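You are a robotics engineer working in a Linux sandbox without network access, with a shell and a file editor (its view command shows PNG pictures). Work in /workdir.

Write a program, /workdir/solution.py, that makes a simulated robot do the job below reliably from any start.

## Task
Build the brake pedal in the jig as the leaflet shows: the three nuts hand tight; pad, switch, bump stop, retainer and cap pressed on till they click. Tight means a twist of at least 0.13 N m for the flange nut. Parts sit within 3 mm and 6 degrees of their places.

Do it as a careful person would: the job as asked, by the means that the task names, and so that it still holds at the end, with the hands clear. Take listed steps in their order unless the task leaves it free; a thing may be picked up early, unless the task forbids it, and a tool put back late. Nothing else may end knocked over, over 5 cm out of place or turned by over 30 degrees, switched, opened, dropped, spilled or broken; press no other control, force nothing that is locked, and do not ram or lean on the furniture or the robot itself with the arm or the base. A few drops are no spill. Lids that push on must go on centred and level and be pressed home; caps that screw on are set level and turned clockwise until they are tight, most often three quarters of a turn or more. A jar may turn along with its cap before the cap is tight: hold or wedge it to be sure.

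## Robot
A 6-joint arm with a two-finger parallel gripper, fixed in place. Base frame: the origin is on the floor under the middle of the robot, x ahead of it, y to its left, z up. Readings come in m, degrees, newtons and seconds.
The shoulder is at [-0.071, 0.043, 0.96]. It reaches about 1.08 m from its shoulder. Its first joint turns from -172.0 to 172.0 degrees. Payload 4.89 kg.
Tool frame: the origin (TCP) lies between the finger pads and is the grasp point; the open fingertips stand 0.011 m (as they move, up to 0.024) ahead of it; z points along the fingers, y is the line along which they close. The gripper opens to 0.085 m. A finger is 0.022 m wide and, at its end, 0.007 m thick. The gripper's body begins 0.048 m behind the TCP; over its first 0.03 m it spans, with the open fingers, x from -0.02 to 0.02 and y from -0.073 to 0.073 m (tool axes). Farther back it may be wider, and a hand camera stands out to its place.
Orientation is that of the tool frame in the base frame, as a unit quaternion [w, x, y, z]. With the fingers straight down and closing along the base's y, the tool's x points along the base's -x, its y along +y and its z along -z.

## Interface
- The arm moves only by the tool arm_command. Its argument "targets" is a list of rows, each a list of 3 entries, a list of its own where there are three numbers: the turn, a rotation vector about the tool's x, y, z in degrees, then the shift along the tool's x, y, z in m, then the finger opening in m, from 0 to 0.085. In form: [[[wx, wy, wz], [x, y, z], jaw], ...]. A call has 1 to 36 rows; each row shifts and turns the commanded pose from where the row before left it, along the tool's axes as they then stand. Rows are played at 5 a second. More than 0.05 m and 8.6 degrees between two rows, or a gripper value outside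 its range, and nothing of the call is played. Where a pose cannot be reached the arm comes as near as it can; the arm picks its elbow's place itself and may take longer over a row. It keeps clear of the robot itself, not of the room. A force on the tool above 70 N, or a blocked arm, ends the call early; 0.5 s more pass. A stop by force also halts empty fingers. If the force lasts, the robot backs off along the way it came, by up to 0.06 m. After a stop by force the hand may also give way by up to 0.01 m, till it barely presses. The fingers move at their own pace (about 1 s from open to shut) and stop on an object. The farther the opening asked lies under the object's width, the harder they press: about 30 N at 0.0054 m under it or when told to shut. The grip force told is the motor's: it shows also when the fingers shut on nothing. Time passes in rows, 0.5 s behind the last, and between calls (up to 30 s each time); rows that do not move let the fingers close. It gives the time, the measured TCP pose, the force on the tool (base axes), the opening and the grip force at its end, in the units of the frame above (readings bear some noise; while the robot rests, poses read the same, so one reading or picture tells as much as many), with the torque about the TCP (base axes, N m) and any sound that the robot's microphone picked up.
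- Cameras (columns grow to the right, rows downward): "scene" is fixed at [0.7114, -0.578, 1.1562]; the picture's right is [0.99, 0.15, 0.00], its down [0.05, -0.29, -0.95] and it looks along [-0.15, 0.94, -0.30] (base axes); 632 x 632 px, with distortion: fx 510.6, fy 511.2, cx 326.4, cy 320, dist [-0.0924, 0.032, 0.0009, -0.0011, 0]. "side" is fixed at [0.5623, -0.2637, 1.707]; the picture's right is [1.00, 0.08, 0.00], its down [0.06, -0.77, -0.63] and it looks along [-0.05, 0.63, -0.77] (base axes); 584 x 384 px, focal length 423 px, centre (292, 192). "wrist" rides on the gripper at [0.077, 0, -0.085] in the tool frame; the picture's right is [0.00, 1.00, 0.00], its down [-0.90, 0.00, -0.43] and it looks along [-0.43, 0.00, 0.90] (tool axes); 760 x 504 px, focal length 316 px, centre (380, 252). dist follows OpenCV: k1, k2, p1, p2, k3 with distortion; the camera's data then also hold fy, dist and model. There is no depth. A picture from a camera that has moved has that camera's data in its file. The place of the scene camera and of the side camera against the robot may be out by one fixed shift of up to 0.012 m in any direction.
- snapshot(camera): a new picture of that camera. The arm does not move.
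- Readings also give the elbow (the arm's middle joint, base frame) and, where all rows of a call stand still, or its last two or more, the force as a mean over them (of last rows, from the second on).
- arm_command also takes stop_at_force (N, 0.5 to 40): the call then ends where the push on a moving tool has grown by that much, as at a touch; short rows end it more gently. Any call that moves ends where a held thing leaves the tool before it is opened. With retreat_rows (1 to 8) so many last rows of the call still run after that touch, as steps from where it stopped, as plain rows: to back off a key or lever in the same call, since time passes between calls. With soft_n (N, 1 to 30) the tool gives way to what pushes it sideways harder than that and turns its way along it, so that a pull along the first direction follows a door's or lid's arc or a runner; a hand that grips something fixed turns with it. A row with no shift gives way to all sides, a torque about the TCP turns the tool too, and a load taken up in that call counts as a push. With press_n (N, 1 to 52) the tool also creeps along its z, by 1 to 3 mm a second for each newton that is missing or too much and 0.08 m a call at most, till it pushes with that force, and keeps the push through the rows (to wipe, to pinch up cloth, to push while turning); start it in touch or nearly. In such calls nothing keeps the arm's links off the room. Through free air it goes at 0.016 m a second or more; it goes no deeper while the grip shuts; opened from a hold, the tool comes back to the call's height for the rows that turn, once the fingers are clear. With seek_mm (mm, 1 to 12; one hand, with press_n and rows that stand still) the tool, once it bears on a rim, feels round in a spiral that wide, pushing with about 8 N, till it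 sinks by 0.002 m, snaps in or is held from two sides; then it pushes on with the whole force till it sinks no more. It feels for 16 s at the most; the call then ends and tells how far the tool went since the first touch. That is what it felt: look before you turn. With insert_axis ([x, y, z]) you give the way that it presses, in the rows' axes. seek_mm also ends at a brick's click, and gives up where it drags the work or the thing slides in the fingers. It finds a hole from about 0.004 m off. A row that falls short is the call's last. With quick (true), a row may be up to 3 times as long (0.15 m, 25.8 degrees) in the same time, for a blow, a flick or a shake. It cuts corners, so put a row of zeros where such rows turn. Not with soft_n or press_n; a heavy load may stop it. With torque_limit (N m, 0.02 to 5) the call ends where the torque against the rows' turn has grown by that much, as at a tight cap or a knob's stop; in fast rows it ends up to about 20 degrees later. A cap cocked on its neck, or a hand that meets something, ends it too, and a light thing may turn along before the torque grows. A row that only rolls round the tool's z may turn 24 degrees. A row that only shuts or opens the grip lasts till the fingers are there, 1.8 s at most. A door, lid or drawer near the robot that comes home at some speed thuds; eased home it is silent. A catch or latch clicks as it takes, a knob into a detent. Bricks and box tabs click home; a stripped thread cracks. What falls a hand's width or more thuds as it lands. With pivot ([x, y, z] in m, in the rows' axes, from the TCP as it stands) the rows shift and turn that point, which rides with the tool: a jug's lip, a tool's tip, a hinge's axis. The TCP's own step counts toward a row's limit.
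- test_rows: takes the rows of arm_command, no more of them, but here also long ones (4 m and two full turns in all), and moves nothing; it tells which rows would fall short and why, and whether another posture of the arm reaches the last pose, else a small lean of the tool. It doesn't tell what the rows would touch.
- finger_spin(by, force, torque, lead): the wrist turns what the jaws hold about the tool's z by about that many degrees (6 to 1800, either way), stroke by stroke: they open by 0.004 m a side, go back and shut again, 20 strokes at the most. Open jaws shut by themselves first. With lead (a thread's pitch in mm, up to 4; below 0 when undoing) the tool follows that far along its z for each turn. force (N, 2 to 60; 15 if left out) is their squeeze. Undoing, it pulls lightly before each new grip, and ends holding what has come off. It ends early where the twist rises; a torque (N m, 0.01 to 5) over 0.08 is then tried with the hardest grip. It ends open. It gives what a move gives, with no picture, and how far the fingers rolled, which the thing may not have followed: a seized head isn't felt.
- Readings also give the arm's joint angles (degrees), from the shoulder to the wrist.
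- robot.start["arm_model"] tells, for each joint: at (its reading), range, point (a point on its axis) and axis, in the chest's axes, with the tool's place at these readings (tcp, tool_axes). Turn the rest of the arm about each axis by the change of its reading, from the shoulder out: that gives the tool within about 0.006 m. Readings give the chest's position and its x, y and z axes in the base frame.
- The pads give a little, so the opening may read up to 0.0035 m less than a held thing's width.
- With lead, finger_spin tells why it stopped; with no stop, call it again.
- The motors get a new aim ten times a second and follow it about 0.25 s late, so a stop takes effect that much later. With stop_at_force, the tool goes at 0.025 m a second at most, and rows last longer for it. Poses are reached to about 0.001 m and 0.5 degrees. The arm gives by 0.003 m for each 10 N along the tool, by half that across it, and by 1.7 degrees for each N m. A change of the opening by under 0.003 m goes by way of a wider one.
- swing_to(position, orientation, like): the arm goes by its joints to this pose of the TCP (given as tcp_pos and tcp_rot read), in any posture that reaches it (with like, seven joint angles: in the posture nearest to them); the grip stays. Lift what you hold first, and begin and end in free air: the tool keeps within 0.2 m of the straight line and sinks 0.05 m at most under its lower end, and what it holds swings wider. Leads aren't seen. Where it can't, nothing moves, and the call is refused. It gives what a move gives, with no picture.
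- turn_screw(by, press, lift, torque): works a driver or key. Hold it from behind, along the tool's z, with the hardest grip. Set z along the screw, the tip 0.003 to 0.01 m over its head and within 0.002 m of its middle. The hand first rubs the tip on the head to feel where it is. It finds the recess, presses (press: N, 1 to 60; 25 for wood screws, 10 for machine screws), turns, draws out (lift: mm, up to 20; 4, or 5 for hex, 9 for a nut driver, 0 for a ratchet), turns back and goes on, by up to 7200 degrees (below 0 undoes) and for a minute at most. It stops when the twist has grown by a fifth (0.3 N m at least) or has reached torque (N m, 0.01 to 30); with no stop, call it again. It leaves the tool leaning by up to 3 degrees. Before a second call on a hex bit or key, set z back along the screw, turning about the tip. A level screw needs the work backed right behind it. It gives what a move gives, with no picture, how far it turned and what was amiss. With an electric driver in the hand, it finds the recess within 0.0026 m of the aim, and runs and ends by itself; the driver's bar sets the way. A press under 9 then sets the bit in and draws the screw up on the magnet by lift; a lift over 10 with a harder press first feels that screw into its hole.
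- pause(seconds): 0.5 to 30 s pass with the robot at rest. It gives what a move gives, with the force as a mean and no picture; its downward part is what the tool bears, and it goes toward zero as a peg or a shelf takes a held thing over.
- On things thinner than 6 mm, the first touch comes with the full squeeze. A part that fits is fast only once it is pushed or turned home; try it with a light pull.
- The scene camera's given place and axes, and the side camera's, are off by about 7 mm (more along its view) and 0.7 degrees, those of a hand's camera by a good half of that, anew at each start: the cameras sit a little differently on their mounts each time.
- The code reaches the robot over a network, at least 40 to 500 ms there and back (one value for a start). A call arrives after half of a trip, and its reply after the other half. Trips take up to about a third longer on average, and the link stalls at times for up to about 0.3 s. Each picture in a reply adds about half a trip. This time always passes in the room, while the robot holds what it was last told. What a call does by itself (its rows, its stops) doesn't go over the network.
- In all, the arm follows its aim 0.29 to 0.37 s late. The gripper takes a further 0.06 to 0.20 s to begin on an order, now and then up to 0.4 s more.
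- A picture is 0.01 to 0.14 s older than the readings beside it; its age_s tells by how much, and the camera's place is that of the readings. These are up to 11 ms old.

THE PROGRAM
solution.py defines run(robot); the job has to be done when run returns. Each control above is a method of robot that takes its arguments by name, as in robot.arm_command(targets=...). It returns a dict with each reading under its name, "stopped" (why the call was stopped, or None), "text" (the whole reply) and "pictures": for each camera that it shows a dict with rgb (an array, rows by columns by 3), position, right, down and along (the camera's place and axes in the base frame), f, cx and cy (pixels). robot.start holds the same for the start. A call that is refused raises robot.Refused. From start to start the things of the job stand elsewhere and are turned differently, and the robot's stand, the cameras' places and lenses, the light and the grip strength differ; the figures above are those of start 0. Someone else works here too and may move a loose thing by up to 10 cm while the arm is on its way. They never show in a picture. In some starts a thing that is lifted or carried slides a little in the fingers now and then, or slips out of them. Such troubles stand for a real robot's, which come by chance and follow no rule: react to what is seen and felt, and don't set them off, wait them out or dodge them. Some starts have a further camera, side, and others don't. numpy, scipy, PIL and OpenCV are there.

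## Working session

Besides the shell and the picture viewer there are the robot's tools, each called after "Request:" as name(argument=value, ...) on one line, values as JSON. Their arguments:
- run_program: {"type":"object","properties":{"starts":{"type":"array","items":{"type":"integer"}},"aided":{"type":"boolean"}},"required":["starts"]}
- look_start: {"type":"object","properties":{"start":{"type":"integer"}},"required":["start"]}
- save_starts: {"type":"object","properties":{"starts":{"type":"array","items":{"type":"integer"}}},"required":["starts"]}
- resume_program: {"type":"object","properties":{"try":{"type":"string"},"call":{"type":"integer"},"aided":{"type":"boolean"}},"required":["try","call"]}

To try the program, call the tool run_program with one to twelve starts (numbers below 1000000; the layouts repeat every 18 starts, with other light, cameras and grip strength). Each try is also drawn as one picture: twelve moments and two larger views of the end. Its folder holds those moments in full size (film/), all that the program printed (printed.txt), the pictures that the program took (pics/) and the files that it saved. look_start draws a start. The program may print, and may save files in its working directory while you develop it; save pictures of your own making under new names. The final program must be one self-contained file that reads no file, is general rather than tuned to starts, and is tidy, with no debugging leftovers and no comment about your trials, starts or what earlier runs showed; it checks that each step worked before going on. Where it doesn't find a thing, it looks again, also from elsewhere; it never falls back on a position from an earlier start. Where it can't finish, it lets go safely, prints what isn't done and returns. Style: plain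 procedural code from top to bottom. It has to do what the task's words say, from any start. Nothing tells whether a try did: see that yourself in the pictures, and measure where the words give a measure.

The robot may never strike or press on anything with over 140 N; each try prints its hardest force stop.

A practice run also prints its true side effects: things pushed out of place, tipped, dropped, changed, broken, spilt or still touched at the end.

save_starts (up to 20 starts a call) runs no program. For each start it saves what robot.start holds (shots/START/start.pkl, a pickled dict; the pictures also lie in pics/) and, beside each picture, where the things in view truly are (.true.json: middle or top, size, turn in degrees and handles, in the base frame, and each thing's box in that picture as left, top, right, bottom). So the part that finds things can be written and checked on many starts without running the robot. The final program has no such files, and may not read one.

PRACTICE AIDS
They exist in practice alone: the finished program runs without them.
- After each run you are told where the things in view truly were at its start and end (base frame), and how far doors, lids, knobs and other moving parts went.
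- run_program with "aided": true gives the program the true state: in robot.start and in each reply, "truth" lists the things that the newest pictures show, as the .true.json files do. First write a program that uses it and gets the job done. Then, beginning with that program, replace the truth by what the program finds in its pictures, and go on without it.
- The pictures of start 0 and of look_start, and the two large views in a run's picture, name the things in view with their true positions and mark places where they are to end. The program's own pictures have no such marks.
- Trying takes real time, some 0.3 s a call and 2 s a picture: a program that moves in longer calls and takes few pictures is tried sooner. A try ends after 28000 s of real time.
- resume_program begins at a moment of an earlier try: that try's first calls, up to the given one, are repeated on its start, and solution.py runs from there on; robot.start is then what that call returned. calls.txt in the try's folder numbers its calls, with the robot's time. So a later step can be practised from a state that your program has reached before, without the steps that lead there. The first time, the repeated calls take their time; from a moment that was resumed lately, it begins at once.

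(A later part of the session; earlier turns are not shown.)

```bash
cd /workdir; ls; ls dev; wc -l dev/p*.py dev/t_*.py
```

```text
dev
m.png
m2.png
pics
runs
shots
solution.py
start0
ba.py
build.py
c1.py
c2.py
c3.py
c4.py
c5.py
c6.py
c7.py
c8.py
c9.py
d1.py
d2.py
d3.py
d4.py
d5.py
dims.py
e1.py
e10.py
e11.py
e2.py
e3.py
e4.py
e5.py
e6.py
e7.py
e8.py
e9.py
fd.py
geo.py
lg.sh
lg2.sh
lib.py
meas.py
mkcp.py
mot0.py
old5
p00_head.py
p01_geom.py
p02_models.py
p03_vision.py
p04_motion.py
p05_find.py
p06_parts.py
p07_room.py
p08_handle.py
p09_survey.py
p10_insert.py
p11_build.py
show.py
stats.py
sv.py
t_a.py
t_b.py
t_c.py
t_d.py
t_dev.py
t_first.py
t_survey.py
vw.py
zoom.py
   14 dev/p00_head.py
  215 dev/p01_geom.py
   93 dev/p02_models.py
  181 dev/p03_vision.py
  162 dev/p04_motion.py
   77 dev/p05_find.py
  175 dev/p06_parts.py
   92 dev/p07_room.py
  246 dev/p08_handle.py
  133 dev/p09_survey.py
  182 dev/p10_insert.py
  189 dev/p11_build.py
   22 dev/t_a.py
   20 dev/t_b.py
   17 dev/t_c.py
   44 dev/t_d.py
   38 dev/t_dev.py
   10 dev/t_first.py
   16 dev/t_survey.py
 1926 total
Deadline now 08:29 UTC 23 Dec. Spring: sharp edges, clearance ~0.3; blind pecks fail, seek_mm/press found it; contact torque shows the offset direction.
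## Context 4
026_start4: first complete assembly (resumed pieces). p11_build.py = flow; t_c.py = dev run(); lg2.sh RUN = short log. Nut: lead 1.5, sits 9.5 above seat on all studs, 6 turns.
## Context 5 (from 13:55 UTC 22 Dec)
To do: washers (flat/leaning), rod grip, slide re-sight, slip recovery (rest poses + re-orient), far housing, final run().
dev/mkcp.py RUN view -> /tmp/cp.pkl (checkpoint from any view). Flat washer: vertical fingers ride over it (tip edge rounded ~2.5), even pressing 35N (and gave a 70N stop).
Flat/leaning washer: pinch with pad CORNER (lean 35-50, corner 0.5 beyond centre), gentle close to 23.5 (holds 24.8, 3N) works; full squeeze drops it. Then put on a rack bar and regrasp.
```

```bash
cd /workdir/dev; cat p00_head.py p01_geom.py p02_models.py
```

```text
"""Builds the brake pedal in its jig, step by step as the leaflet shows.

Everything is found with the hand camera, by fitting the edges of solid models to its pictures.
Lengths are in mm and angles in degrees; a pose is a 4 x 4 matrix in the robot's base frame.
"""
import re
from itertools import product
from types import SimpleNamespace

import cv2
import numpy as np
from scipy import ndimage, optimize
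from scipy.spatial.transform import Rotation


# ---------------------------------------------------------------- poses

def pose(x=0.0, y=0.0, z=0.0, yaw=0.0):
    c, s = np.cos(np.radians(yaw)), np.sin(np.radians(yaw))
    return np.array([[c, -s, 0, x], [s, c, 0, y], [0, 0, 1, z], [0, 0, 0, 1.0]])


def twist(six):
    """The pose made of a shift (first three numbers) and a rotation vector (last three)."""
    result = np.eye(4)
    result[:3, :3] = cv2.Rodrigues(np.radians(np.array(six[3:], float)))[0]
    result[:3, 3] = six[:3]
    return result


def untwist(frame):
    return np.r_[frame[:3, 3], Rotation.from_matrix(frame[:3, :3]).as_rotvec(degrees=True)]


def inv(frame):
    return np.linalg.inv(frame)


def apply(frame, points):
    return np.asarray(points, float) @ frame[:3, :3].T + frame[:3, 3]


def yaw_of(frame):
    return np.degrees(np.arctan2(frame[1, 0], frame[0, 0]))


def tilt_of(frame):
    return np.degrees(np.arccos(np.clip(frame[2, 2], -1, 1)))


def wrap(angle, period=360.0):
    return (angle + period / 2) % period - period / 2


def gap(a, b):
    """The level distance between two poses."""
    return np.hypot(*(a[:2, 3] - b[:2, 3]))


def turn_between(a, b):
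    return np.linalg.norm(untwist(inv(a) @ b)[3:])


ALONG_Y = twist([0, 0, 0, -90, 0, 0])     # lays a solid's axis along y
UPRIGHT = twist([0, 0, 0, 90, 0, 0])      # stands an outline up in the x-z plane


# ---------------------------------------------------------------- solids and their edges

GRAIN = 0.2      # cell size of the rasters that tell a solid's inside
SPACING = 1.5    # distance between the points that stand for an edge


def circle(x, y, radius, count=None):
    count = count or int(np.clip(4 * radius, 16, 56))
    angles = (np.arange(count) + 0.5) * 2 * np.pi / count
    return np.c_[x + radius * np.cos(angles), y + radius * np.sin(angles)]


def rectangle(x0, x1, y0, y1, rounding=0.0):
    if not rounding:
        return np.array([(x0, y0), (x1, y0), (x1, y1), (x0, y1)], float)
    centres = [(x1 - rounding, y1 - rounding), (x0 + rounding, y1 - rounding),
               (x0 + rounding, y0 + rounding), (x1 - rounding, y0 + rounding)]
    angles = np.radians(np.arange(0, 91, 22.5))
    return np.vstack([np.c_[np.cos(angles + k * np.pi / 2), np.sin(angles + k * np.pi / 2)] * rounding + centre
                      for k, centre in enumerate(centres)])


def line_points(a, b, spacing=SPACING):
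    """Rows of (point, direction) along a straight edge."""
    a, b = np.asarray(a, float), np.asarray(b, float)
    length = np.linalg.norm(b - a)
    count = max(1, int(length / spacing + 0.37))
    shares = (np.arange(count)[:, None] + 0.5) / count
    return np.hstack([a + shares * (b - a), np.tile((b - a) / length, (count, 1))])


def loop_points(loop, z, spacing=SPACING):
    return np.vstack([line_points([*a, z], [*b, z], spacing) for a, b in zip(loop, np.roll(loop, -1, 0))])


def raster(loops):
    """The inside of an outline with holes, a little shrunk so that no edge hides itself."""
    corner = loops[0].min(0) - 1
    width, height = ((loops[0].max(0) + 1 - corner) / GRAIN).astype(int) + 1
    cells = np.zeros((height, width), np.uint8)
    cv2.fillPoly(cells, [np.round((loop - corner) / GRAIN * 16).astype(np.int32) for loop in loops], 1, shift=4)
    return corner, cv2.erode(cells, np.ones((3, 3), np.uint8)).astype(bool)


def make_solid(at, profile, edges, loops, low, high):
    return SimpleNamespace(at=at, profile=profile, edges=np.vstack(edges), outline=loops[0], cells=raster(loops),
                           low=low, high=high, centre=apply(at, (low + high) / 2), size=np.linalg.norm(high - low) / 2)


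def slab(outline, z0, z1, holes=(), at=np.eye(4), spacing=SPACING):
    """An outline with round holes (x, y, radius), drawn up from z0 to z1."""
    outline = np.asarray(outline, float)
    loops = [outline] + [circle(*hole) for hole in holes]
    edges = [loop_points(loop, z, spacing) for loop in loops for z in (z0, z1)]
    before, after = outline - np.roll(outline, 1, 0), np.roll(outline, -1, 0) - outline
    straight = (before * after).sum(1) / np.linalg.norm(before, axis=1) / np.linalg.norm(after, axis=1)
    edges += [line_points([*p, z0], [*p, z1], spacing) for p in outline[straight < 0.8]]
    return make_solid(at, None, edges, loops, np.r_[outline.min(0), z0], np.r_[outline.max(0), z1])


def box(x0, x1, y0, y1, z0, z1, **options):
    return slab(rectangle(x0, x1, y0, y1), z0, z1, **options)


def turned(profile, at=np.eye(4)):
    """A solid of revolution about z, from its closed profile of (radius, z) corners."""
    profile = np.asarray(profile, float)
    edges = [loop_points(circle(0, 0, radius), z, 9) for radius, z in profile if radius > 0]
    outer, (z0, z1) = profile[:, 0].max(), (profile[:, 1].min(), profile[:, 1].max())
    solid_axis = np.c_[np.where(profile[:, 0] > 0, profile[:, 0], -1), profile[:, 1]]
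    return make_solid(at, profile, edges, [solid_axis], np.array([-outer, -outer, z0]), np.array([outer, outer, z1]))


def tube(inner, outer, z0, z1, at=np.eye(4)):
    return turned([(inner, z0), (outer, z0), (outer, z1), (inner, z1)], at)


def pin(radius, z0, z1, tip_radius, tip_length, at=np.eye(4)):
    return turned([(0, z0), (radius, z0), (radius, z1 - tip_length), (tip_radius, z1), (0, z1)], at)


def thimble(radius, height, top_radius, taper, bore, depth):
    return turned([(bore, 0), (radius, 0), (radius, height - taper), (top_radius, height), (0, height), (0, depth),
                   (bore, depth)])


def wire(a, b, radius):
    """A straight length of round wire, of which only the outline shows."""
    at, length = pose(*a), np.linalg.norm(np.subtract(b, a))
    at[:3, :3] = Rotation.align_vectors([np.subtract(b, a)], [[0, 0, 1]])[0].as_matrix()
    return SimpleNamespace(**{**vars(tube(0, radius, 0, length, at)), "edges": line_points([0, 0, 0], [0, 0, length])})


def coil(radius, thickness, z0, z1, first, last):
    """A helix of wire from one angle to another: its end turns, and a plain wall between them."""
    def point(angle):
        return apply(pose(yaw=angle), [1.01 * radius, 0, z0 + (z1 - z0) * (angle - first) / (last - first)])

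    wall = tube(radius - 0.4 * thickness, radius + 0.45 * thickness, z0 + thickness, z1 - thickness)
    wall.edges = np.vstack([loop_points(circle(0, 0, radius), z, 9) for z in (z0 + 1.5 * thickness, z1 - 1.5 * thickness)])
    angles = np.r_[first + np.arange(0, 360, 30), last - np.arange(30, 361, 30)]
    return [wall] + [wire(point(angle), point(angle + 30), thickness / 2) for angle in angles]


def outline_points(solid, eye):
    """The lines along which a solid of revolution turns away from the eye (in the solid's frame)."""
    lines = []
    distance, bearing = np.hypot(eye[0], eye[1]), np.arctan2(eye[1], eye[0])
    for (r0, z0), (r1, z1) in zip(solid.profile, np.roll(solid.profile, -1, 0)):
        if z1 - z0 < 1 or min(r0, r1) <= 0:
            continue
        cosine = (r0 + (r1 - r0) * (eye[2] - z0) / (z1 - z0)) / max(distance, 1e-6)
        if abs(cosine) < 0.95:
            for angle in (bearing + np.arccos(cosine), bearing - np.arccos(cosine)):
                c, s = np.cos(angle), np.sin(angle)
                lines.append(line_points([r0 * c, r0 * s, z0], [r1 * c, r1 * s, z1]))
    return lines


def edge_points(solids, eye):
    """All edge points of a model and their directions, as seen from the eye (in the model's frame)."""
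    points, directions = [], []
    for solid in solids:
        rows = [solid.edges]
        if solid.profile is not None:
            rows += outline_points(solid, apply(inv(solid.at), eye))
        rows = np.vstack(rows)
        points.append(apply(solid.at, rows[:, :3]))
        directions.append(rows[:, 3:] @ solid.at[:3, :3].T)
    return np.vstack(points), np.vstack(directions)


def hidden(points, eye, things):
    """Which points lie behind any of the things, each a pair of (solids, pose)."""
    result = np.zeros(len(points), bool)
    steps = (np.arange(20) + 0.5) / 20
    if not len(points):
        return result
    middle = points.mean(0)
    size, sight = np.linalg.norm(points - middle, axis=1).max(), eye - middle
    for solids, frame in things:
        for solid in solids:
            centre = apply(frame, solid.centre) - middle
            if np.linalg.norm(centre - np.clip(centre @ sight / (sight @ sight), 0, 1) * sight) > size + solid.size:
                continue
            back = inv(frame @ solid.at)
            start = apply(back, points)
            ray = apply(back, eye) - start + 1e-9
            a, b = (solid.low + 0.15 - start) / ray, (solid.high - 0.15 - start) / ray
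            enter, leave = np.maximum(np.minimum(a, b).max(1), 0), np.minimum(np.maximum(a, b).min(1), 1)
            k = np.flatnonzero((enter < leave) & ~result)
            if not len(k):
                continue
            shares = enter[k, None] + (leave - enter)[k, None] * steps
            inner = start[k, None] + ray[k, None] * shares[..., None]
            if solid.profile is not None:
                inner = np.dstack([np.hypot(inner[..., 0], inner[..., 1]), inner[..., 2]])
            corner, cells = solid.cells
            index = np.clip(np.round((inner[..., :2] - corner) / GRAIN), 0, np.array(cells.shape[::-1]) - 1).astype(int)
            result[k] = cells[index[..., 1], index[..., 0]].any(1)
    return result


# ---------------------------------------------------------------- the jig and the parts
# Each model stands on z = 0 and is turned as in the finished pedal, whose x runs along the arm.

PIVOT, LEFT_STUD, RIGHT_STUD = (0, 0), (-40, 39), (88, 39)
PEG, BLADE, ARM_PIN = (37, -23.1), (83.1, -37), (50, 0)
JIG_PINS = [(-37, -35), (27, 41.1)]
RAIL_TOP = 22

JIG = ([box(-68.4, 298.7, -69.1, 83.5, 0, 12, spacing=4), box(213.7, 279, -58, -31.2, 12, 31.8, spacing=2.5)]
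       + [box(x - 13.3, x + 13.3, -46.5, 60.4, 12, 21.6, spacing=3) for x in (-36.9, 27.2, 87.2)]
       + [pin(4, RAIL_TOP, 33, 2.6, 4, pose(*at)) for at in JIG_PINS]
       + [pin(7.9, 12, 61.8, 5, 6.5, pose(137, y)) for y in (-21.9, 20.2)]
       + [tube(2.5, 5, 11.5, 12.2, pose(x, y)) for x in (-60, 291) for y in (-59, 74)])

HOUSING = ([slab(rectangle(-55, 105, -52.8, 61.3, 8), 0, 6, [(*at, 4.35) for at in JIG_PINS], spacing=2.5),
            slab([(-54.6, 0), (104.8, 0), (104.8, 59.6), (55.4, 59.6), (55.4, 29), (44.3, 29), (44.3, 59.6),
                  (-54.6, 59.6)], -68, -61.3, at=UPRIGHT, spacing=2.5),
            turned([(0, 6), (5.9, 6), (5.9, 59.7), (4.8, 61), (4.8, 90.1), (4.05, 90.9), (0, 90.9)]),
            pin(3.8, 6, 21, 2, 2.5, pose(*PEG)),
            slab([(-3, 6), (3, 6), (3, 14.5), (1.3, 19), (-1.3, 19), (-3, 14.5)], -6, 6, at=pose(*BLADE) @ UPRIGHT)]
           + [turned([(0, 6), (4.8, 6), (4.8, 60.7), (4.8, 81.3), (4.05, 82), (0, 82)], pose(*at))
              for at in (LEFT_STUD, RIGHT_STUD)]
           + [tube(3.2, 6.6, 61, 68.3, pose(x, 0, 33.2) @ ALONG_Y) for x in (-37.3, 87)]
           + [slab([(37.5, 6), (61.3, 6), (61.3, 39.8)], -1.4, 1.4, at=pose(x, 0, 0, 90) @ UPRIGHT, spacing=3)
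              for x in (-15.6, 70.7)])

ARM_OUTLINE = [(12, -10), (60, -11.7), (120, -10.3), (150, -11.4), (180, -18.7), (210, -29.1), (256, -38.7),
               (256, -24.4), (210, -10.7), (180, 1), (150, 9.4), (120, 11.6), (60, 11.8), (12, 10.3)]
ARM = [tube(9.35, 14.9, 0, 25.7), slab(ARM_OUTLINE, 8.8, 17, spacing=3), pin(4, 17, 36.8, 2.4, 2.6, pose(*ARM_PIN)),
       slab([(-44, 0), (-40, 0), (-40, 42), (-41.3, 46), (-42.7, 46), (-44, 42)], 216.3, 277.2,
            at=pose(yaw=90) @ UPRIGHT, spacing=2.5),
       box(233, 256, -40, -34, 8.8, 15)]

ROD = [tube(4.45, 9.8, 0, 9.8), pin(3.95, 9, 100, 3.4, 0.6, pose(z=4.9) @ ALONG_Y),
       slab(circle(0, 0, 5.7, 6), 24.3, 30.3, at=pose(z=4.9) @ ALONG_Y)]

SPRING = (coil(10.7, 2.1, 1.2, 12.6, 90, 1485) + [wire((0, 10.7, 1.2), (59, 10.7, 1.2), 1.05)]
          + [wire(*apply(pose(yaw=45), [(10.7, 0, 12.6), (10.7, 61, 12.6)]), 1.05)])

COVER = [slab(rectangle(-54.9, 105, -18.9, 59, 8), 0, 5.6, [(*at, 5.5) for at in (PIVOT, LEFT_STUD, RIGHT_STUD)],
              spacing=2.5),
         box(1.3, 46.4, 33.8, 44.7, 5.6, 20.5)]

PAD = [slab([(-33.8, -7.6), (33.8, -7.6), (33.8, 8.4), (24.3, 8.4), (24.3, 0), (-24.3, 0), (-24.3, 8.4), (-33.8, 8.4)],
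            0, 46.5),
       box(-33.8, 33.8, -7.6, 8.4, 46.5, 48.7)]

SWITCH = [box(-10, 10, -13, 13, 0, 29.6), box(-6.4, 6.4, -23, -13, 11, 24.3),
          pin(3.4, 13, 22.9, 2.8, 0.7, pose(z=18.8) @ ALONG_Y)]

LOWER_BUSH = [turned([(6.2, 0), (13, 0), (13, 4), (9, 4), (9, 13.5), (7.8, 16), (6.2, 16)])]
UPPER_BUSH = [turned([(6.2, 0), (7.8, 0), (9, 2.5), (9, 12), (13, 12), (13, 16), (6.2, 16)])]
WASHER = [tube(6.5, 12.9, 0, 2)]
SPACER = [tube(5.4, 8.4, 0, 55)]
SLEEVE = [tube(6.3, 8.95, 0, 15)]
BUMP_STOP = [thimble(7.95, 27.8, 5.1, 3.2, 4.3, 16)]
RETAINER = [thimble(8.95, 12.9, 7.6, 1.4, 4.4, 10.5)]
CAP = [thimble(7.95, 13, 5.05, 3.1, 5.2, 9.5)]
NUT = [tube(5.2, 10.9, 0, 1.5), slab(circle(0, 0, 9.65, 6), 1.5, 11.7, [(0, 0, 5.3)])]

BARS, RACK_FLOOR, BAR_TOP = (-29, 29), 4, 12
RACK = [box(-49.7, 49.7, -21.7, 21.7, 0, 3.2, spacing=2.5)] + [box(x - 4, x + 4, -22, 22, 3.2, 11.5) for x in BARS]
LEAFLET = [box(-210, 210, 0, 297, -3, 0, at=twist([0, 0, 5, 60, 0, 0]), spacing=5)]


# ---------------------------------------------------------------- the hand

CAMERA = pose(77, 0, -85) @ twist([0, 0, 0, 0, -25.48, 0]) @ pose(yaw=90)    # in the tool's frame
DOWN = twist([0, 0, 0, 0, 180, 0])                                           # fingers down, closing along y


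def tip_reach(jaw):
    """How far the fingertips stand ahead of the TCP: they swing on links."""
    return np.sqrt(57.5 ** 2 - (jaw / 2 - 5.7) ** 2) - 33.3


def hand_blocks(jaw):
    """The hand as blocks (x0, x1, y0, y1, z0, z1) in the tool's frame; the first two are the finger pads."""
    half, tip = jaw / 2, tip_reach(jaw)
    knuckle = half + 25.5
    finger = [(-11, 11, half, half + 7, tip - 37.5, tip),
              (-7.5, 7.5, half + 7, half + 13.5, tip - 38, tip - 3),
              (-13.5, 13.5, half + 1, half + 15, tip - 50, tip - 37.5),
              (-13.5, 13.5, half + 15, knuckle + 6, tip - 58, tip - 43),
              (-19.5, 19.5, min(half, 6), half + 15, -75, tip - 56),
              (-13.5, 13.5, half + 15, knuckle + 16, tip - 70, tip - 56),
              (-13.5, 13.5, half + 15, max(knuckle + 16, 66), -90, tip - 70)]
    fingers = [(x0, x1, *sorted((side * y0, side * y1)), z0, z1) for x0, x1, y0, y1, z0, z1 in finger for side in (1, -1)]
    body = [(-20, 20, -20, 20, -80, -48), (-38, 38, -42, 42, -150, -70), (-45, 45, -45, 45, -300, -150),
            (40, 102, -16, 16, -125, -74), (-62, -38, -20, 20, -120, -72)]
    return np.array(fingers + body, float)
```

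```bash
cd /workdir/dev; cat p03_vision.py p04_motion.py p05_find.py
```

```text
# ---------------------------------------------------------------- pictures

def picture_pose(picture):
    frame = np.eye(4)
    frame[:3, :3] = Rotation.from_matrix(np.c_[picture["right"], picture["down"], picture["along"]]).as_matrix()
    frame[:3, 3] = np.array(picture["position"]) * 1000
    return frame


def bench_colour(rgb, smooth):
    """The colour of the light grey, smooth ground in the clear part of a picture."""
    colours = rgb[:270][smooth[:270]].astype(float)
    grey = colours[np.ptp(colours, axis=1) <= max(0.22, np.percentile(np.ptp(colours, axis=1) / (colours.max(1) + 1), 30))
                   * (colours.max(1) + 1)]
    return np.median(grey[grey.sum(1) >= 0.6 * np.percentile(grey.sum(1), 75)], 0)


def make_view(picture, tool, mount, jaw):
    """A picture of the hand camera, with what is needed to lay models over it."""
    image = cv2.GaussianBlur(np.sqrt(picture["rgb"].astype(np.float32) * 255), (0, 0), 0.6)
    dx, dy = (cv2.Sobel(image, cv2.CV_32F, *order) / 8 for order in ((1, 0), (0, 1)))
    strength = np.sqrt((dx * dx + dy * dy).mean(2))
    grain = max(1.0, 1.5 * float(np.percentile(strength, 35)))
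    # Edge directions as doubled angles, so that clutter cancels out; all clear edges count alike.
    field = np.dstack([(dx * dx - dy * dy).mean(2), (2 * dx * dy).mean(2)])
    field /= (strength ** 2 + (3 * grain) ** 2)[..., None]
    return SimpleNamespace(rgb=picture["rgb"], image=image, strength=strength, grain=grain, field=field, tool=tool,
                           camera=tool @ mount, jaw=jaw, f=picture["f"], centre=np.array([picture["cx"], picture["cy"]]),
                           bench=bench_colour(picture["rgb"], strength < 2 * grain))


def project(view, points):
    local = apply(inv(view.camera), points)
    return local[..., :2] / np.maximum(local[..., 2:], 1) * view.f + view.centre


def ground(view, pixels, z):
    """Where the rays through these pixels meet the level z."""
    pixels = np.asarray(pixels, float)
    rays = np.concatenate([(pixels - view.centre) / view.f, np.ones_like(pixels[..., :1])], -1) @ view.camera[:3, :3].T
    return view.camera[:3, 3] + rays * (z - view.camera[2, 3]) / np.minimum(rays[..., 2:], -1e-3)


def in_sight(view, points):
    """Which points lie inside the picture and are not behind the hand."""
    pixels = project(view, points)
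    inside = ((pixels > 3) & (pixels < np.array(view.rgb.shape[1::-1]) - 4)).all(1)
    start, eye = apply(inv(view.tool), points).T[:, None], (inv(view.tool) @ view.camera)[:3, 3, None, None]
    blocks = hand_blocks(view.jaw)[:-2].T[..., None]
    margins = np.where(np.arange(blocks.shape[1]) < 2, 0.5, 2.0)[:, None]
    a, b = (blocks[0::2] - margins - start) / (eye - start), (blocks[1::2] + margins - start) / (eye - start)
    return inside & (np.maximum(np.minimum(a, b).max(0), 0) >= np.minimum(np.maximum(a, b).min(0), 1)).all(0)


def sample(image, pixels):
    pixels = np.asarray(pixels, np.float32)
    return cv2.remap(image, pixels[..., 0], pixels[..., 1], cv2.INTER_LINEAR)


def silhouette(view, things):
    """The part of the picture that these things cover, each a pair of (solids, pose)."""
    mask = np.zeros(view.rgb.shape[:2], np.uint8)
    for solids, frame in things:
        for solid in solids:
            points = apply(frame @ solid.at, solid.edges[:, :3])
            points = points[apply(inv(view.camera), points)[:, 2] > 10]
            if len(points):
                cv2.fillConvexPoly(mask, cv2.convexHull(np.round(project(view, points)).astype(np.int32)), 1)
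    return mask


def seen_edges(view, solids, frame, others=()):
    """The model's edge points that this view shows: in space, in the picture, and their normals there."""
    eye = view.camera[:3, 3]
    points, directions = edge_points(solids, apply(inv(frame), eye))
    points, directions = apply(frame, points), directions @ frame[:3, :3].T
    rays = (points - eye) / np.linalg.norm(points - eye, axis=1, keepdims=True)
    keep = (np.abs((rays * directions).sum(1)) < 0.97) & in_sight(view, points)
    keep[keep] = ~hidden(points[keep], eye, [(solids, frame), *others])
    points, directions = points[keep], directions[keep]
    pixels = project(view, points)
    normals = (project(view, points + 0.1 * directions) - pixels)[:, ::-1] * [1, -1]
    return points, pixels, normals / np.linalg.norm(normals, axis=1, keepdims=True)


def edges_across(view, pixels, normals, width):
    """The picture's edges along each normal: how far off they are, and a weight for each."""
    steps = np.arange(-width - 1, width + 1.01, 0.5)
    line = pixels[:, None] + normals[:, None] * steps[:, None]
    beside = (normals[:, ::-1] * [1, -1])[:, None]
    profile = sum(sample(view.image, line + k * beside) for k in (-1, 0, 1)) / 3
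    slope = np.sqrt(((profile[:, 2:] - profile[:, :-2]) ** 2).mean(2))
    slope = ndimage.convolve1d(slope, [0.25, 0.5, 0.25], axis=1)
    left, middle, right = slope[:, :-2], slope[:, 1:-1], slope[:, 2:]
    offsets = steps[2:-2] + np.clip(0.25 * (left - right) / np.minimum(left - 2 * middle + right, -1e-6), -0.5, 0.5)
    weights = np.clip((middle - 1.5 * view.grain) / (7 * view.grain), 0, 1) * (1 + middle / 60)
    return offsets, np.where((middle >= left) & (middle > right), weights, 0)


def edge_motion(view, points, normals, about):
    """How far each edge point moves along its normal in the picture for each of the six moves of a frame."""
    local = apply(inv(view.camera), points)
    pull = np.c_[normals, -(normals * local[:, :2]).sum(1) / local[:, 2]] * view.f / local[:, 2:]
    pull = pull @ view.camera[:3, :3].T @ about[:3, :3]
    return np.hstack([pull, np.radians(np.cross(apply(inv(about), points), pull))])


def best_step(motion, offsets, weights, stiffness, drawn_to, blur):
    """The change of the unknowns that brings the model's edges onto those of the picture."""
    step = np.zeros(motion.shape[1])
    for _ in range(6):
        match = weights * np.exp(-0.5 * ((offsets - (motion @ step)[:, None]) / blur) ** 2)
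        match /= match.sum(1, keepdims=True) + 0.3
        normal = motion.T @ (motion * match.sum(1)[:, None]) + np.diag(stiffness)
        step = np.linalg.solve(normal, motion.T @ (match * offsets).sum(1) + stiffness * drawn_to)
    return step


def agreement(views, solids, frame, others=()):
    """How well the model's edges lie on edges of the pictures (0 to 1), and how many of them show."""
    scores = [np.zeros(0)]
    for view in views:
        _, pixels, normals = seen_edges(view, solids, frame, others)
        if len(pixels):
            offsets, weights = edges_across(view, pixels, normals, 2)
            field = sample(view.field, pixels[None])[0]
            aligned = field[:, 0] * (normals[:, 0] ** 2 - normals[:, 1] ** 2) + 2 * field[:, 1] * normals.prod(1)
            aligned = np.clip(aligned / (np.linalg.norm(field, axis=1) + 1e-3), 0, 1)
            scores.append((np.minimum(2 * weights, 1) * np.exp(-0.5 * (offsets / 0.9) ** 2)).max(1) * aligned)
    scores = np.concatenate(scores)
    return float(scores.sum() / max(len(scores), 25)), len(scores)


def fit(views, solids, frame, spread, others=(), about=None, blurs=(2.5, 1.5, 1.0, 0.7)):
    """Moves a model onto the pictures' edges. spread tells how far it may be off in each move of `about`."""
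    about = pose(*frame[:3, 3]) if about is None else about
    stiffness = 4 / np.maximum(np.array(spread, float), 1e-3) ** 2
    moved = np.zeros(6)
    result = frame
    for blur in blurs:
        rows = []
        for view in views:
            points, pixels, normals = seen_edges(view, solids, result, others)
            if len(points):
                rows.append((edge_motion(view, points, normals, about @ twist(moved)),
                             *edges_across(view, pixels, normals, round(2 + 2.5 * blur))))
        if not rows:
            break
        step = best_step(*map(np.vstack, zip(*rows)), stiffness, -moved, blur)
        moved = untwist(twist(moved) @ twist(step))
        result = about @ twist(moved) @ inv(about) @ frame
    return result


def scan(view, solids, frame, radius, yaws=(0,), others=(), about=(0, 0, 0)):
    """Slides the model level within the radius, at each of these turns about a point of it, to where it fits best."""
    centre = apply(frame, about)
    pixel = np.linalg.norm(centre - view.camera[:3, 3]) / view.f
    step = max(1.5 * pixel, radius / 20)
    field = cv2.GaussianBlur(view.field, (0, 0), 0.6 * step / pixel)
    shifts = np.mgrid[-20:21, -20:21].reshape(2, -1).T * step
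    shifts = shifts[np.hypot(*shifts.T) <= radius]
    lens = np.array([[view.f, 0, 0], [0, view.f, 0], [*view.centre, 1]])
    slides = (shifts @ view.camera[:2, :3] @ lens).T.astype(np.float32)[..., None]
    best, best_score = frame, -1.0
    for yaw in yaws:
        trial = pose(*centre, yaw) @ pose(*-centre) @ frame
        points, pixels, normals = seen_edges(view, solids, trial, others)
        if len(points) < 10:
            continue
        thinned = slice(None, None, len(points) // 200 + 1)
        points, normals = points[thinned], normals[thinned]
        u, v, w = (apply(inv(view.camera), points) @ lens).T.astype(np.float32)[:, None] + slides
        found = cv2.remap(field, u / w, v / w, cv2.INTER_LINEAR)
        wanted = np.c_[normals[:, 0] ** 2 - normals[:, 1] ** 2, 2 * normals.prod(1)].astype(np.float32)
        scores = found.reshape(len(shifts), -1) @ wanted.ravel() / (len(points) + 10)
        if scores.max() > best_score:
            best, best_score = pose(*shifts[scores.argmax()]) @ trial, float(scores.max())
    return best



# ---------------------------------------------------------------- moving the arm

SHOULDER = np.array([60.0, 0.0, 960.0])    # where the arm's first two axes meet
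OPEN = 85.0


class Trouble(Exception):
    """A step did not go as it should."""


class Slipped(Trouble):
    """The carried part has left the fingers."""


def arm_posture(tool):
    """For a tool pose: the first joint's angle, the wrist's roll, the arm's stretch and the wrist's three joints."""
    centre = tool[:3, 3] - 242 * tool[:3, 2]
    x, y, _ = centre - SHOULDER
    swing = np.arctan2(y, x) - np.arcsin(134 / max(np.hypot(x, y), 135))
    side = np.array([-np.sin(swing), np.cos(swing), 0])
    link = np.cross(tool[:3, 2], side)
    link /= np.linalg.norm(link)
    joints = np.array([centre, centre - 100 * link, centre - 100 * link - 134 * side])
    roll = np.degrees(np.arctan2(link @ tool[:3, 1], -link @ tool[:3, 0]))
    return np.degrees(swing), roll, np.linalg.norm(joints[2] - SHOULDER), joints


def reachable(tool):
    _, roll, stretch, _ = arm_posture(tool)
    return abs(roll) < 168 and 200 < stretch < 805


def outward(point):
    """The level direction from the arm's foot to a point."""
    return np.r_[point[:2] - SHOULDER[:2], 0] / np.hypot(*(point[:2] - SHOULDER[:2]))


def turned_about(point, turn):
    return pose(*point) @ twist([0, 0, 0, *turn]) @ pose(*-np.asarray(point))


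def leaned_into_reach(tool, point):
    """The tool pose, leaned outward about the point as far as the arm needs."""
    for lean in range(0, 60, 3):
        leaned = turned_about(point, lean * np.cross(outward(point), [0, 0, 1])) @ tool
        if arm_posture(leaned)[2] < 795:
            break
    return leaned


def to_polar(tool):
    """A tool pose as radius, bearing, height, lean (two numbers) and a yaw that never crosses the wrist's stop."""
    x, y, _ = tool[:3, 3] - SHOULDER
    axis = np.cross((tool @ DOWN)[2, :3], [0, 0, 1])
    lean = axis / max(np.linalg.norm(axis), 1e-9) * tilt_of(tool @ DOWN)
    swing, roll, _, _ = arm_posture(tool)
    yaw = yaw_of(tool @ DOWN @ twist([0, 0, 0, *-lean]))
    return np.array([np.hypot(x, y), np.arctan2(y, x), tool[2, 3], *lean[:2], swing - roll + wrap(yaw - swing + roll)])


def from_polar(polar):
    radius, bearing, z, lean_x, lean_y, yaw = polar
    x, y = SHOULDER[:2] + radius * np.array([np.cos(bearing), np.sin(bearing)])
    return pose(x, y, z, yaw) @ twist([0, 0, 0, lean_x, lean_y, 0]) @ DOWN


def path(start, goal, step=45.0):
    """Tool poses from start to goal, each one row from the last, setting off and arriving gently."""
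    a, b = to_polar(start), to_polar(goal)
    change = b - a
    length = np.linalg.norm([change[0], change[1] * max(a[0], b[0]), change[2]])
    count = int(np.ceil(max(length / step, (np.hypot(*change[3:5]) + abs(change[5])) / min(8.0, step / 4), 1)))
    speeds = np.ones(count) if count < 3 else np.r_[0.3, 0.7, np.ones(count - 1), 0.7, 0.3]
    return [from_polar(a + change * share) for share in np.cumsum(speeds) / speeds.sum()]


def take_reading(rig, reply):
    w, x, y, z = reply["tcp_rot"]
    rig.tool = np.eye(4)
    rig.tool[:3, :3] = Rotation.from_quat([x, y, z, w]).as_matrix()
    rig.tool[:3, 3] = np.array(reply["tcp_pos"]) * 1000
    rig.width = reply["grip_width"] * 1000
    rig.force = np.array(reply["wrist_force"])
    rig.reply = reply
    rig.heard += re.findall("snap|pop|crack|thud", str(reply.get("heard")))
    return reply


def check_hold(rig):
    """Raises Slipped if the fingers have lost their load."""
    if rig.reply["grip_force"] < 1:
        take_reading(rig, rig.robot.pause(seconds=1.5))
    if rig.reply["grip_force"] < 1 or rig.width < 0.6 * rig.grip.width:
        raise Slipped(f"the {rig.carried.name} slipped out of the fingers")


def play(rig, frames, **options):
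    """Moves the tool through these poses; gives the reason if that was cut short."""
    steps = [untwist(inv(a) @ b) for a, b in zip([rig.tool, *frames], frames)]
    rows = [[step[3:].tolist(), (step[:3] / 1000).tolist(), rig.jaw / 1000] for step in steps]
    for first in range(0, len(rows), 36):
        stopped = take_reading(rig, rig.robot.arm_command(targets=rows[first:first + 36], **options))["stopped"]
        if rig.carried:
            check_hold(rig)
        if stopped:
            return stopped
    return None


def move(rig, *goals, step=45.0):
    """A free move through the goals. It is taken up again after the stop that tells of a lost load."""
    for _ in range(3):
        frames = []
        for goal in goals:
            frames += path(frames[-1] if frames else rig.tool, goal, step)
        stopped = play(rig, frames)
        if "left the tool" not in str(stopped):
            break
    if stopped:
        raise Trouble(f"a free move was stopped: {stopped}")


def settle(rig, goal, within=0.5, point=(0, 0, 0)):
    """Works the tool onto the goal, and above all a point that rides with it, as closely as the arm allows."""
    for _ in range(6):
        off = apply(goal, point) - apply(rig.tool, point)
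        if np.hypot(*rig.force[:2]) > 4:
            break
        if turn_between(rig.tool, goal) > 0.5:
            move(rig, goal)
        elif np.hypot(*off[:2]) > within or abs(off[2]) > max(within, 0.7):
            move(rig, pose(*off) @ rig.tool)
        else:
            break


def set_jaw(rig, opening):
    rig.jaw = float(np.clip(opening, 0, OPEN))
    play(rig, [rig.tool])


def look(rig):
    """A new view of the hand camera."""
    picture = rig.robot.snapshot(camera="wrist")["pictures"]["wrist"]
    return make_view(picture, pose(*rig.bias) @ picture_pose(picture) @ inv(CAMERA), rig.mount, rig.width)


def looking_at(point, yaw, distance, lean=(0, 0)):
    """The tool pose in which the camera has the point in the clear part of its picture."""
    tool = twist([*point, *lean, 0]) @ pose(yaw=yaw) @ DOWN @ pose(0.15 * distance - 77, 0, 85 - distance)
    return leaned_into_reach(tool, np.asarray(point, float))


def make_rig(robot):
    """The record of the robot's state and of all that it knows about the bench."""
    rig = SimpleNamespace(robot=robot, mount=CAMERA, jaw=OPEN, parts=[], carried=None, held=None, heard=[],
                          surveys=0)
    take_reading(rig, robot.start)
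    rig.bias = (rig.tool - picture_pose(robot.start["pictures"]["wrist"]) @ inv(CAMERA))[:3, 3]
    return rig


# ---------------------------------------------------------------- finding the jig

BENCH = 740.0    # about where the bench top is; the views of the jig tell it exactly
LEVEL = (20, 20, 0.01, 0.01, 0.01, 10)    # how a thing that stands on the bench may be off


def blobs(mask, smallest, largest=np.inf):
    """The pixels of each patch of a mask, largest patch first."""
    count, labels, stats, _ = cv2.connectedComponentsWithStats(mask.astype(np.uint8))
    order = [k for k in 1 + np.argsort(-stats[1:, 4]) if smallest <= stats[k, 4] <= largest]
    return [np.argwhere(labels == k)[:, ::-1] for k in order]


def jig_in(view):
    """The jig's pose in a view from high up, found by its blue posts, and how well it fits."""
    red, green, blue = np.moveaxis(view.rgb.astype(float), 2, 0)
    patches = blobs(0.75 * blue > np.maximum(red, green) + 5, 25, 2500)
    places = [ground(view, pixels.mean(0), BENCH + 37) for pixels in patches]
    best, best_score = None, 0.0
    for x, y, _ in [place for place in places if np.hypot(*place[:2]) < 1050][:6]:
        frame = scan(view, JIG, pose(x - 137, y, BENCH), 36, range(0, 360, 5), about=(137, 0, 0))
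        frame = fit([view], JIG, frame, (20, 20, 10, 0.01, 0.01, 10))
        score, count = agreement([view], JIG, frame)
        if count > 200 and score > best_score:
            best, best_score = frame, score
    return best, best_score


def find_jig(rig):
    """Looks round from high up till the jig shows, then from right above it."""
    first = np.degrees(to_polar(rig.tool)[1])
    for radius in (600, 480, 700):
        for bearing in sorted(np.clip(first + np.array([0, -35, 35, -70, 70, -105, 105]), -120, 140),
                              key=lambda angle: abs(angle - first)):
            move(rig, from_polar([radius, np.radians(bearing), 1200, 0, 0, bearing]))
            jig, score = jig_in(look(rig))
            if score > 0.25:
                move(rig, looking_at(apply(jig, [115, 60, 0]), yaw_of(jig) + 90, 520))
                view = look(rig)
                jig, score = jig_in(view)
                if score > 0.35:
                    return jig, view
    raise Trouble("the jig was not found")


def calibrate(rig):
    """Views the jig from several sides and feels its height, to learn its pose and how the camera sits on the hand."""
    views, targets, start = [], [], rig.jig

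    def solve(height, doubt):
        def misfit(unknowns):
            errors = [(unknowns - np.eye(10)[2] * (height - start[2, 3])) / [20, 20, doubt, 5, 5, 5, 5, 0.7, 0.7, 0.7]]
            rig.jig, rig.mount = start @ pose(*unknowns[:4]), CAMERA @ twist(unknowns[4:])
            for each, (model_points, found) in zip(views, targets):
                each.camera = each.tool @ rig.mount
                errors.append((project(each, apply(rig.jig, model_points)) - found).ravel())
            return np.concatenate(errors)
        misfit(optimize.least_squares(misfit, np.zeros(10)).x)

    stations = [(60, 90, 260, (0, 0)), (150, 0, 215, (0, -20)), (170, -90, 225, (22, 0)), (50, 180, 215, (0, 20)),
                (30, 90, 195, (0, 0))]
    for x, yaw, distance, lean in stations:
        move(rig, looking_at(apply(rig.jig, [x, 0, 15]), yaw_of(rig.jig) + yaw, distance, rig.jig[:2, :2] @ lean))
        view = look(rig)
        seen = scan(view, JIG, rig.jig, 16, (-2, -1, 0, 1, 2))
        seen = fit([view], JIG, seen, (10, 10, 10, 2, 2, 2), blurs=(3.5, 2.5, 1.5, 1.0, 0.7, 0.7))
        if agreement([view], JIG, seen)[0] > 0.3:
            points, pixels, _ = seen_edges(view, JIG, seen)
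            views.append(view)
            targets.append((apply(inv(seen), points[::8]), pixels[::8]))
            solve(start[2, 3], 20)
    if len(views) < 4:
        raise Trouble("the jig was not seen well enough")
    solve(feel_bench(rig), 0.01)
    return views
```

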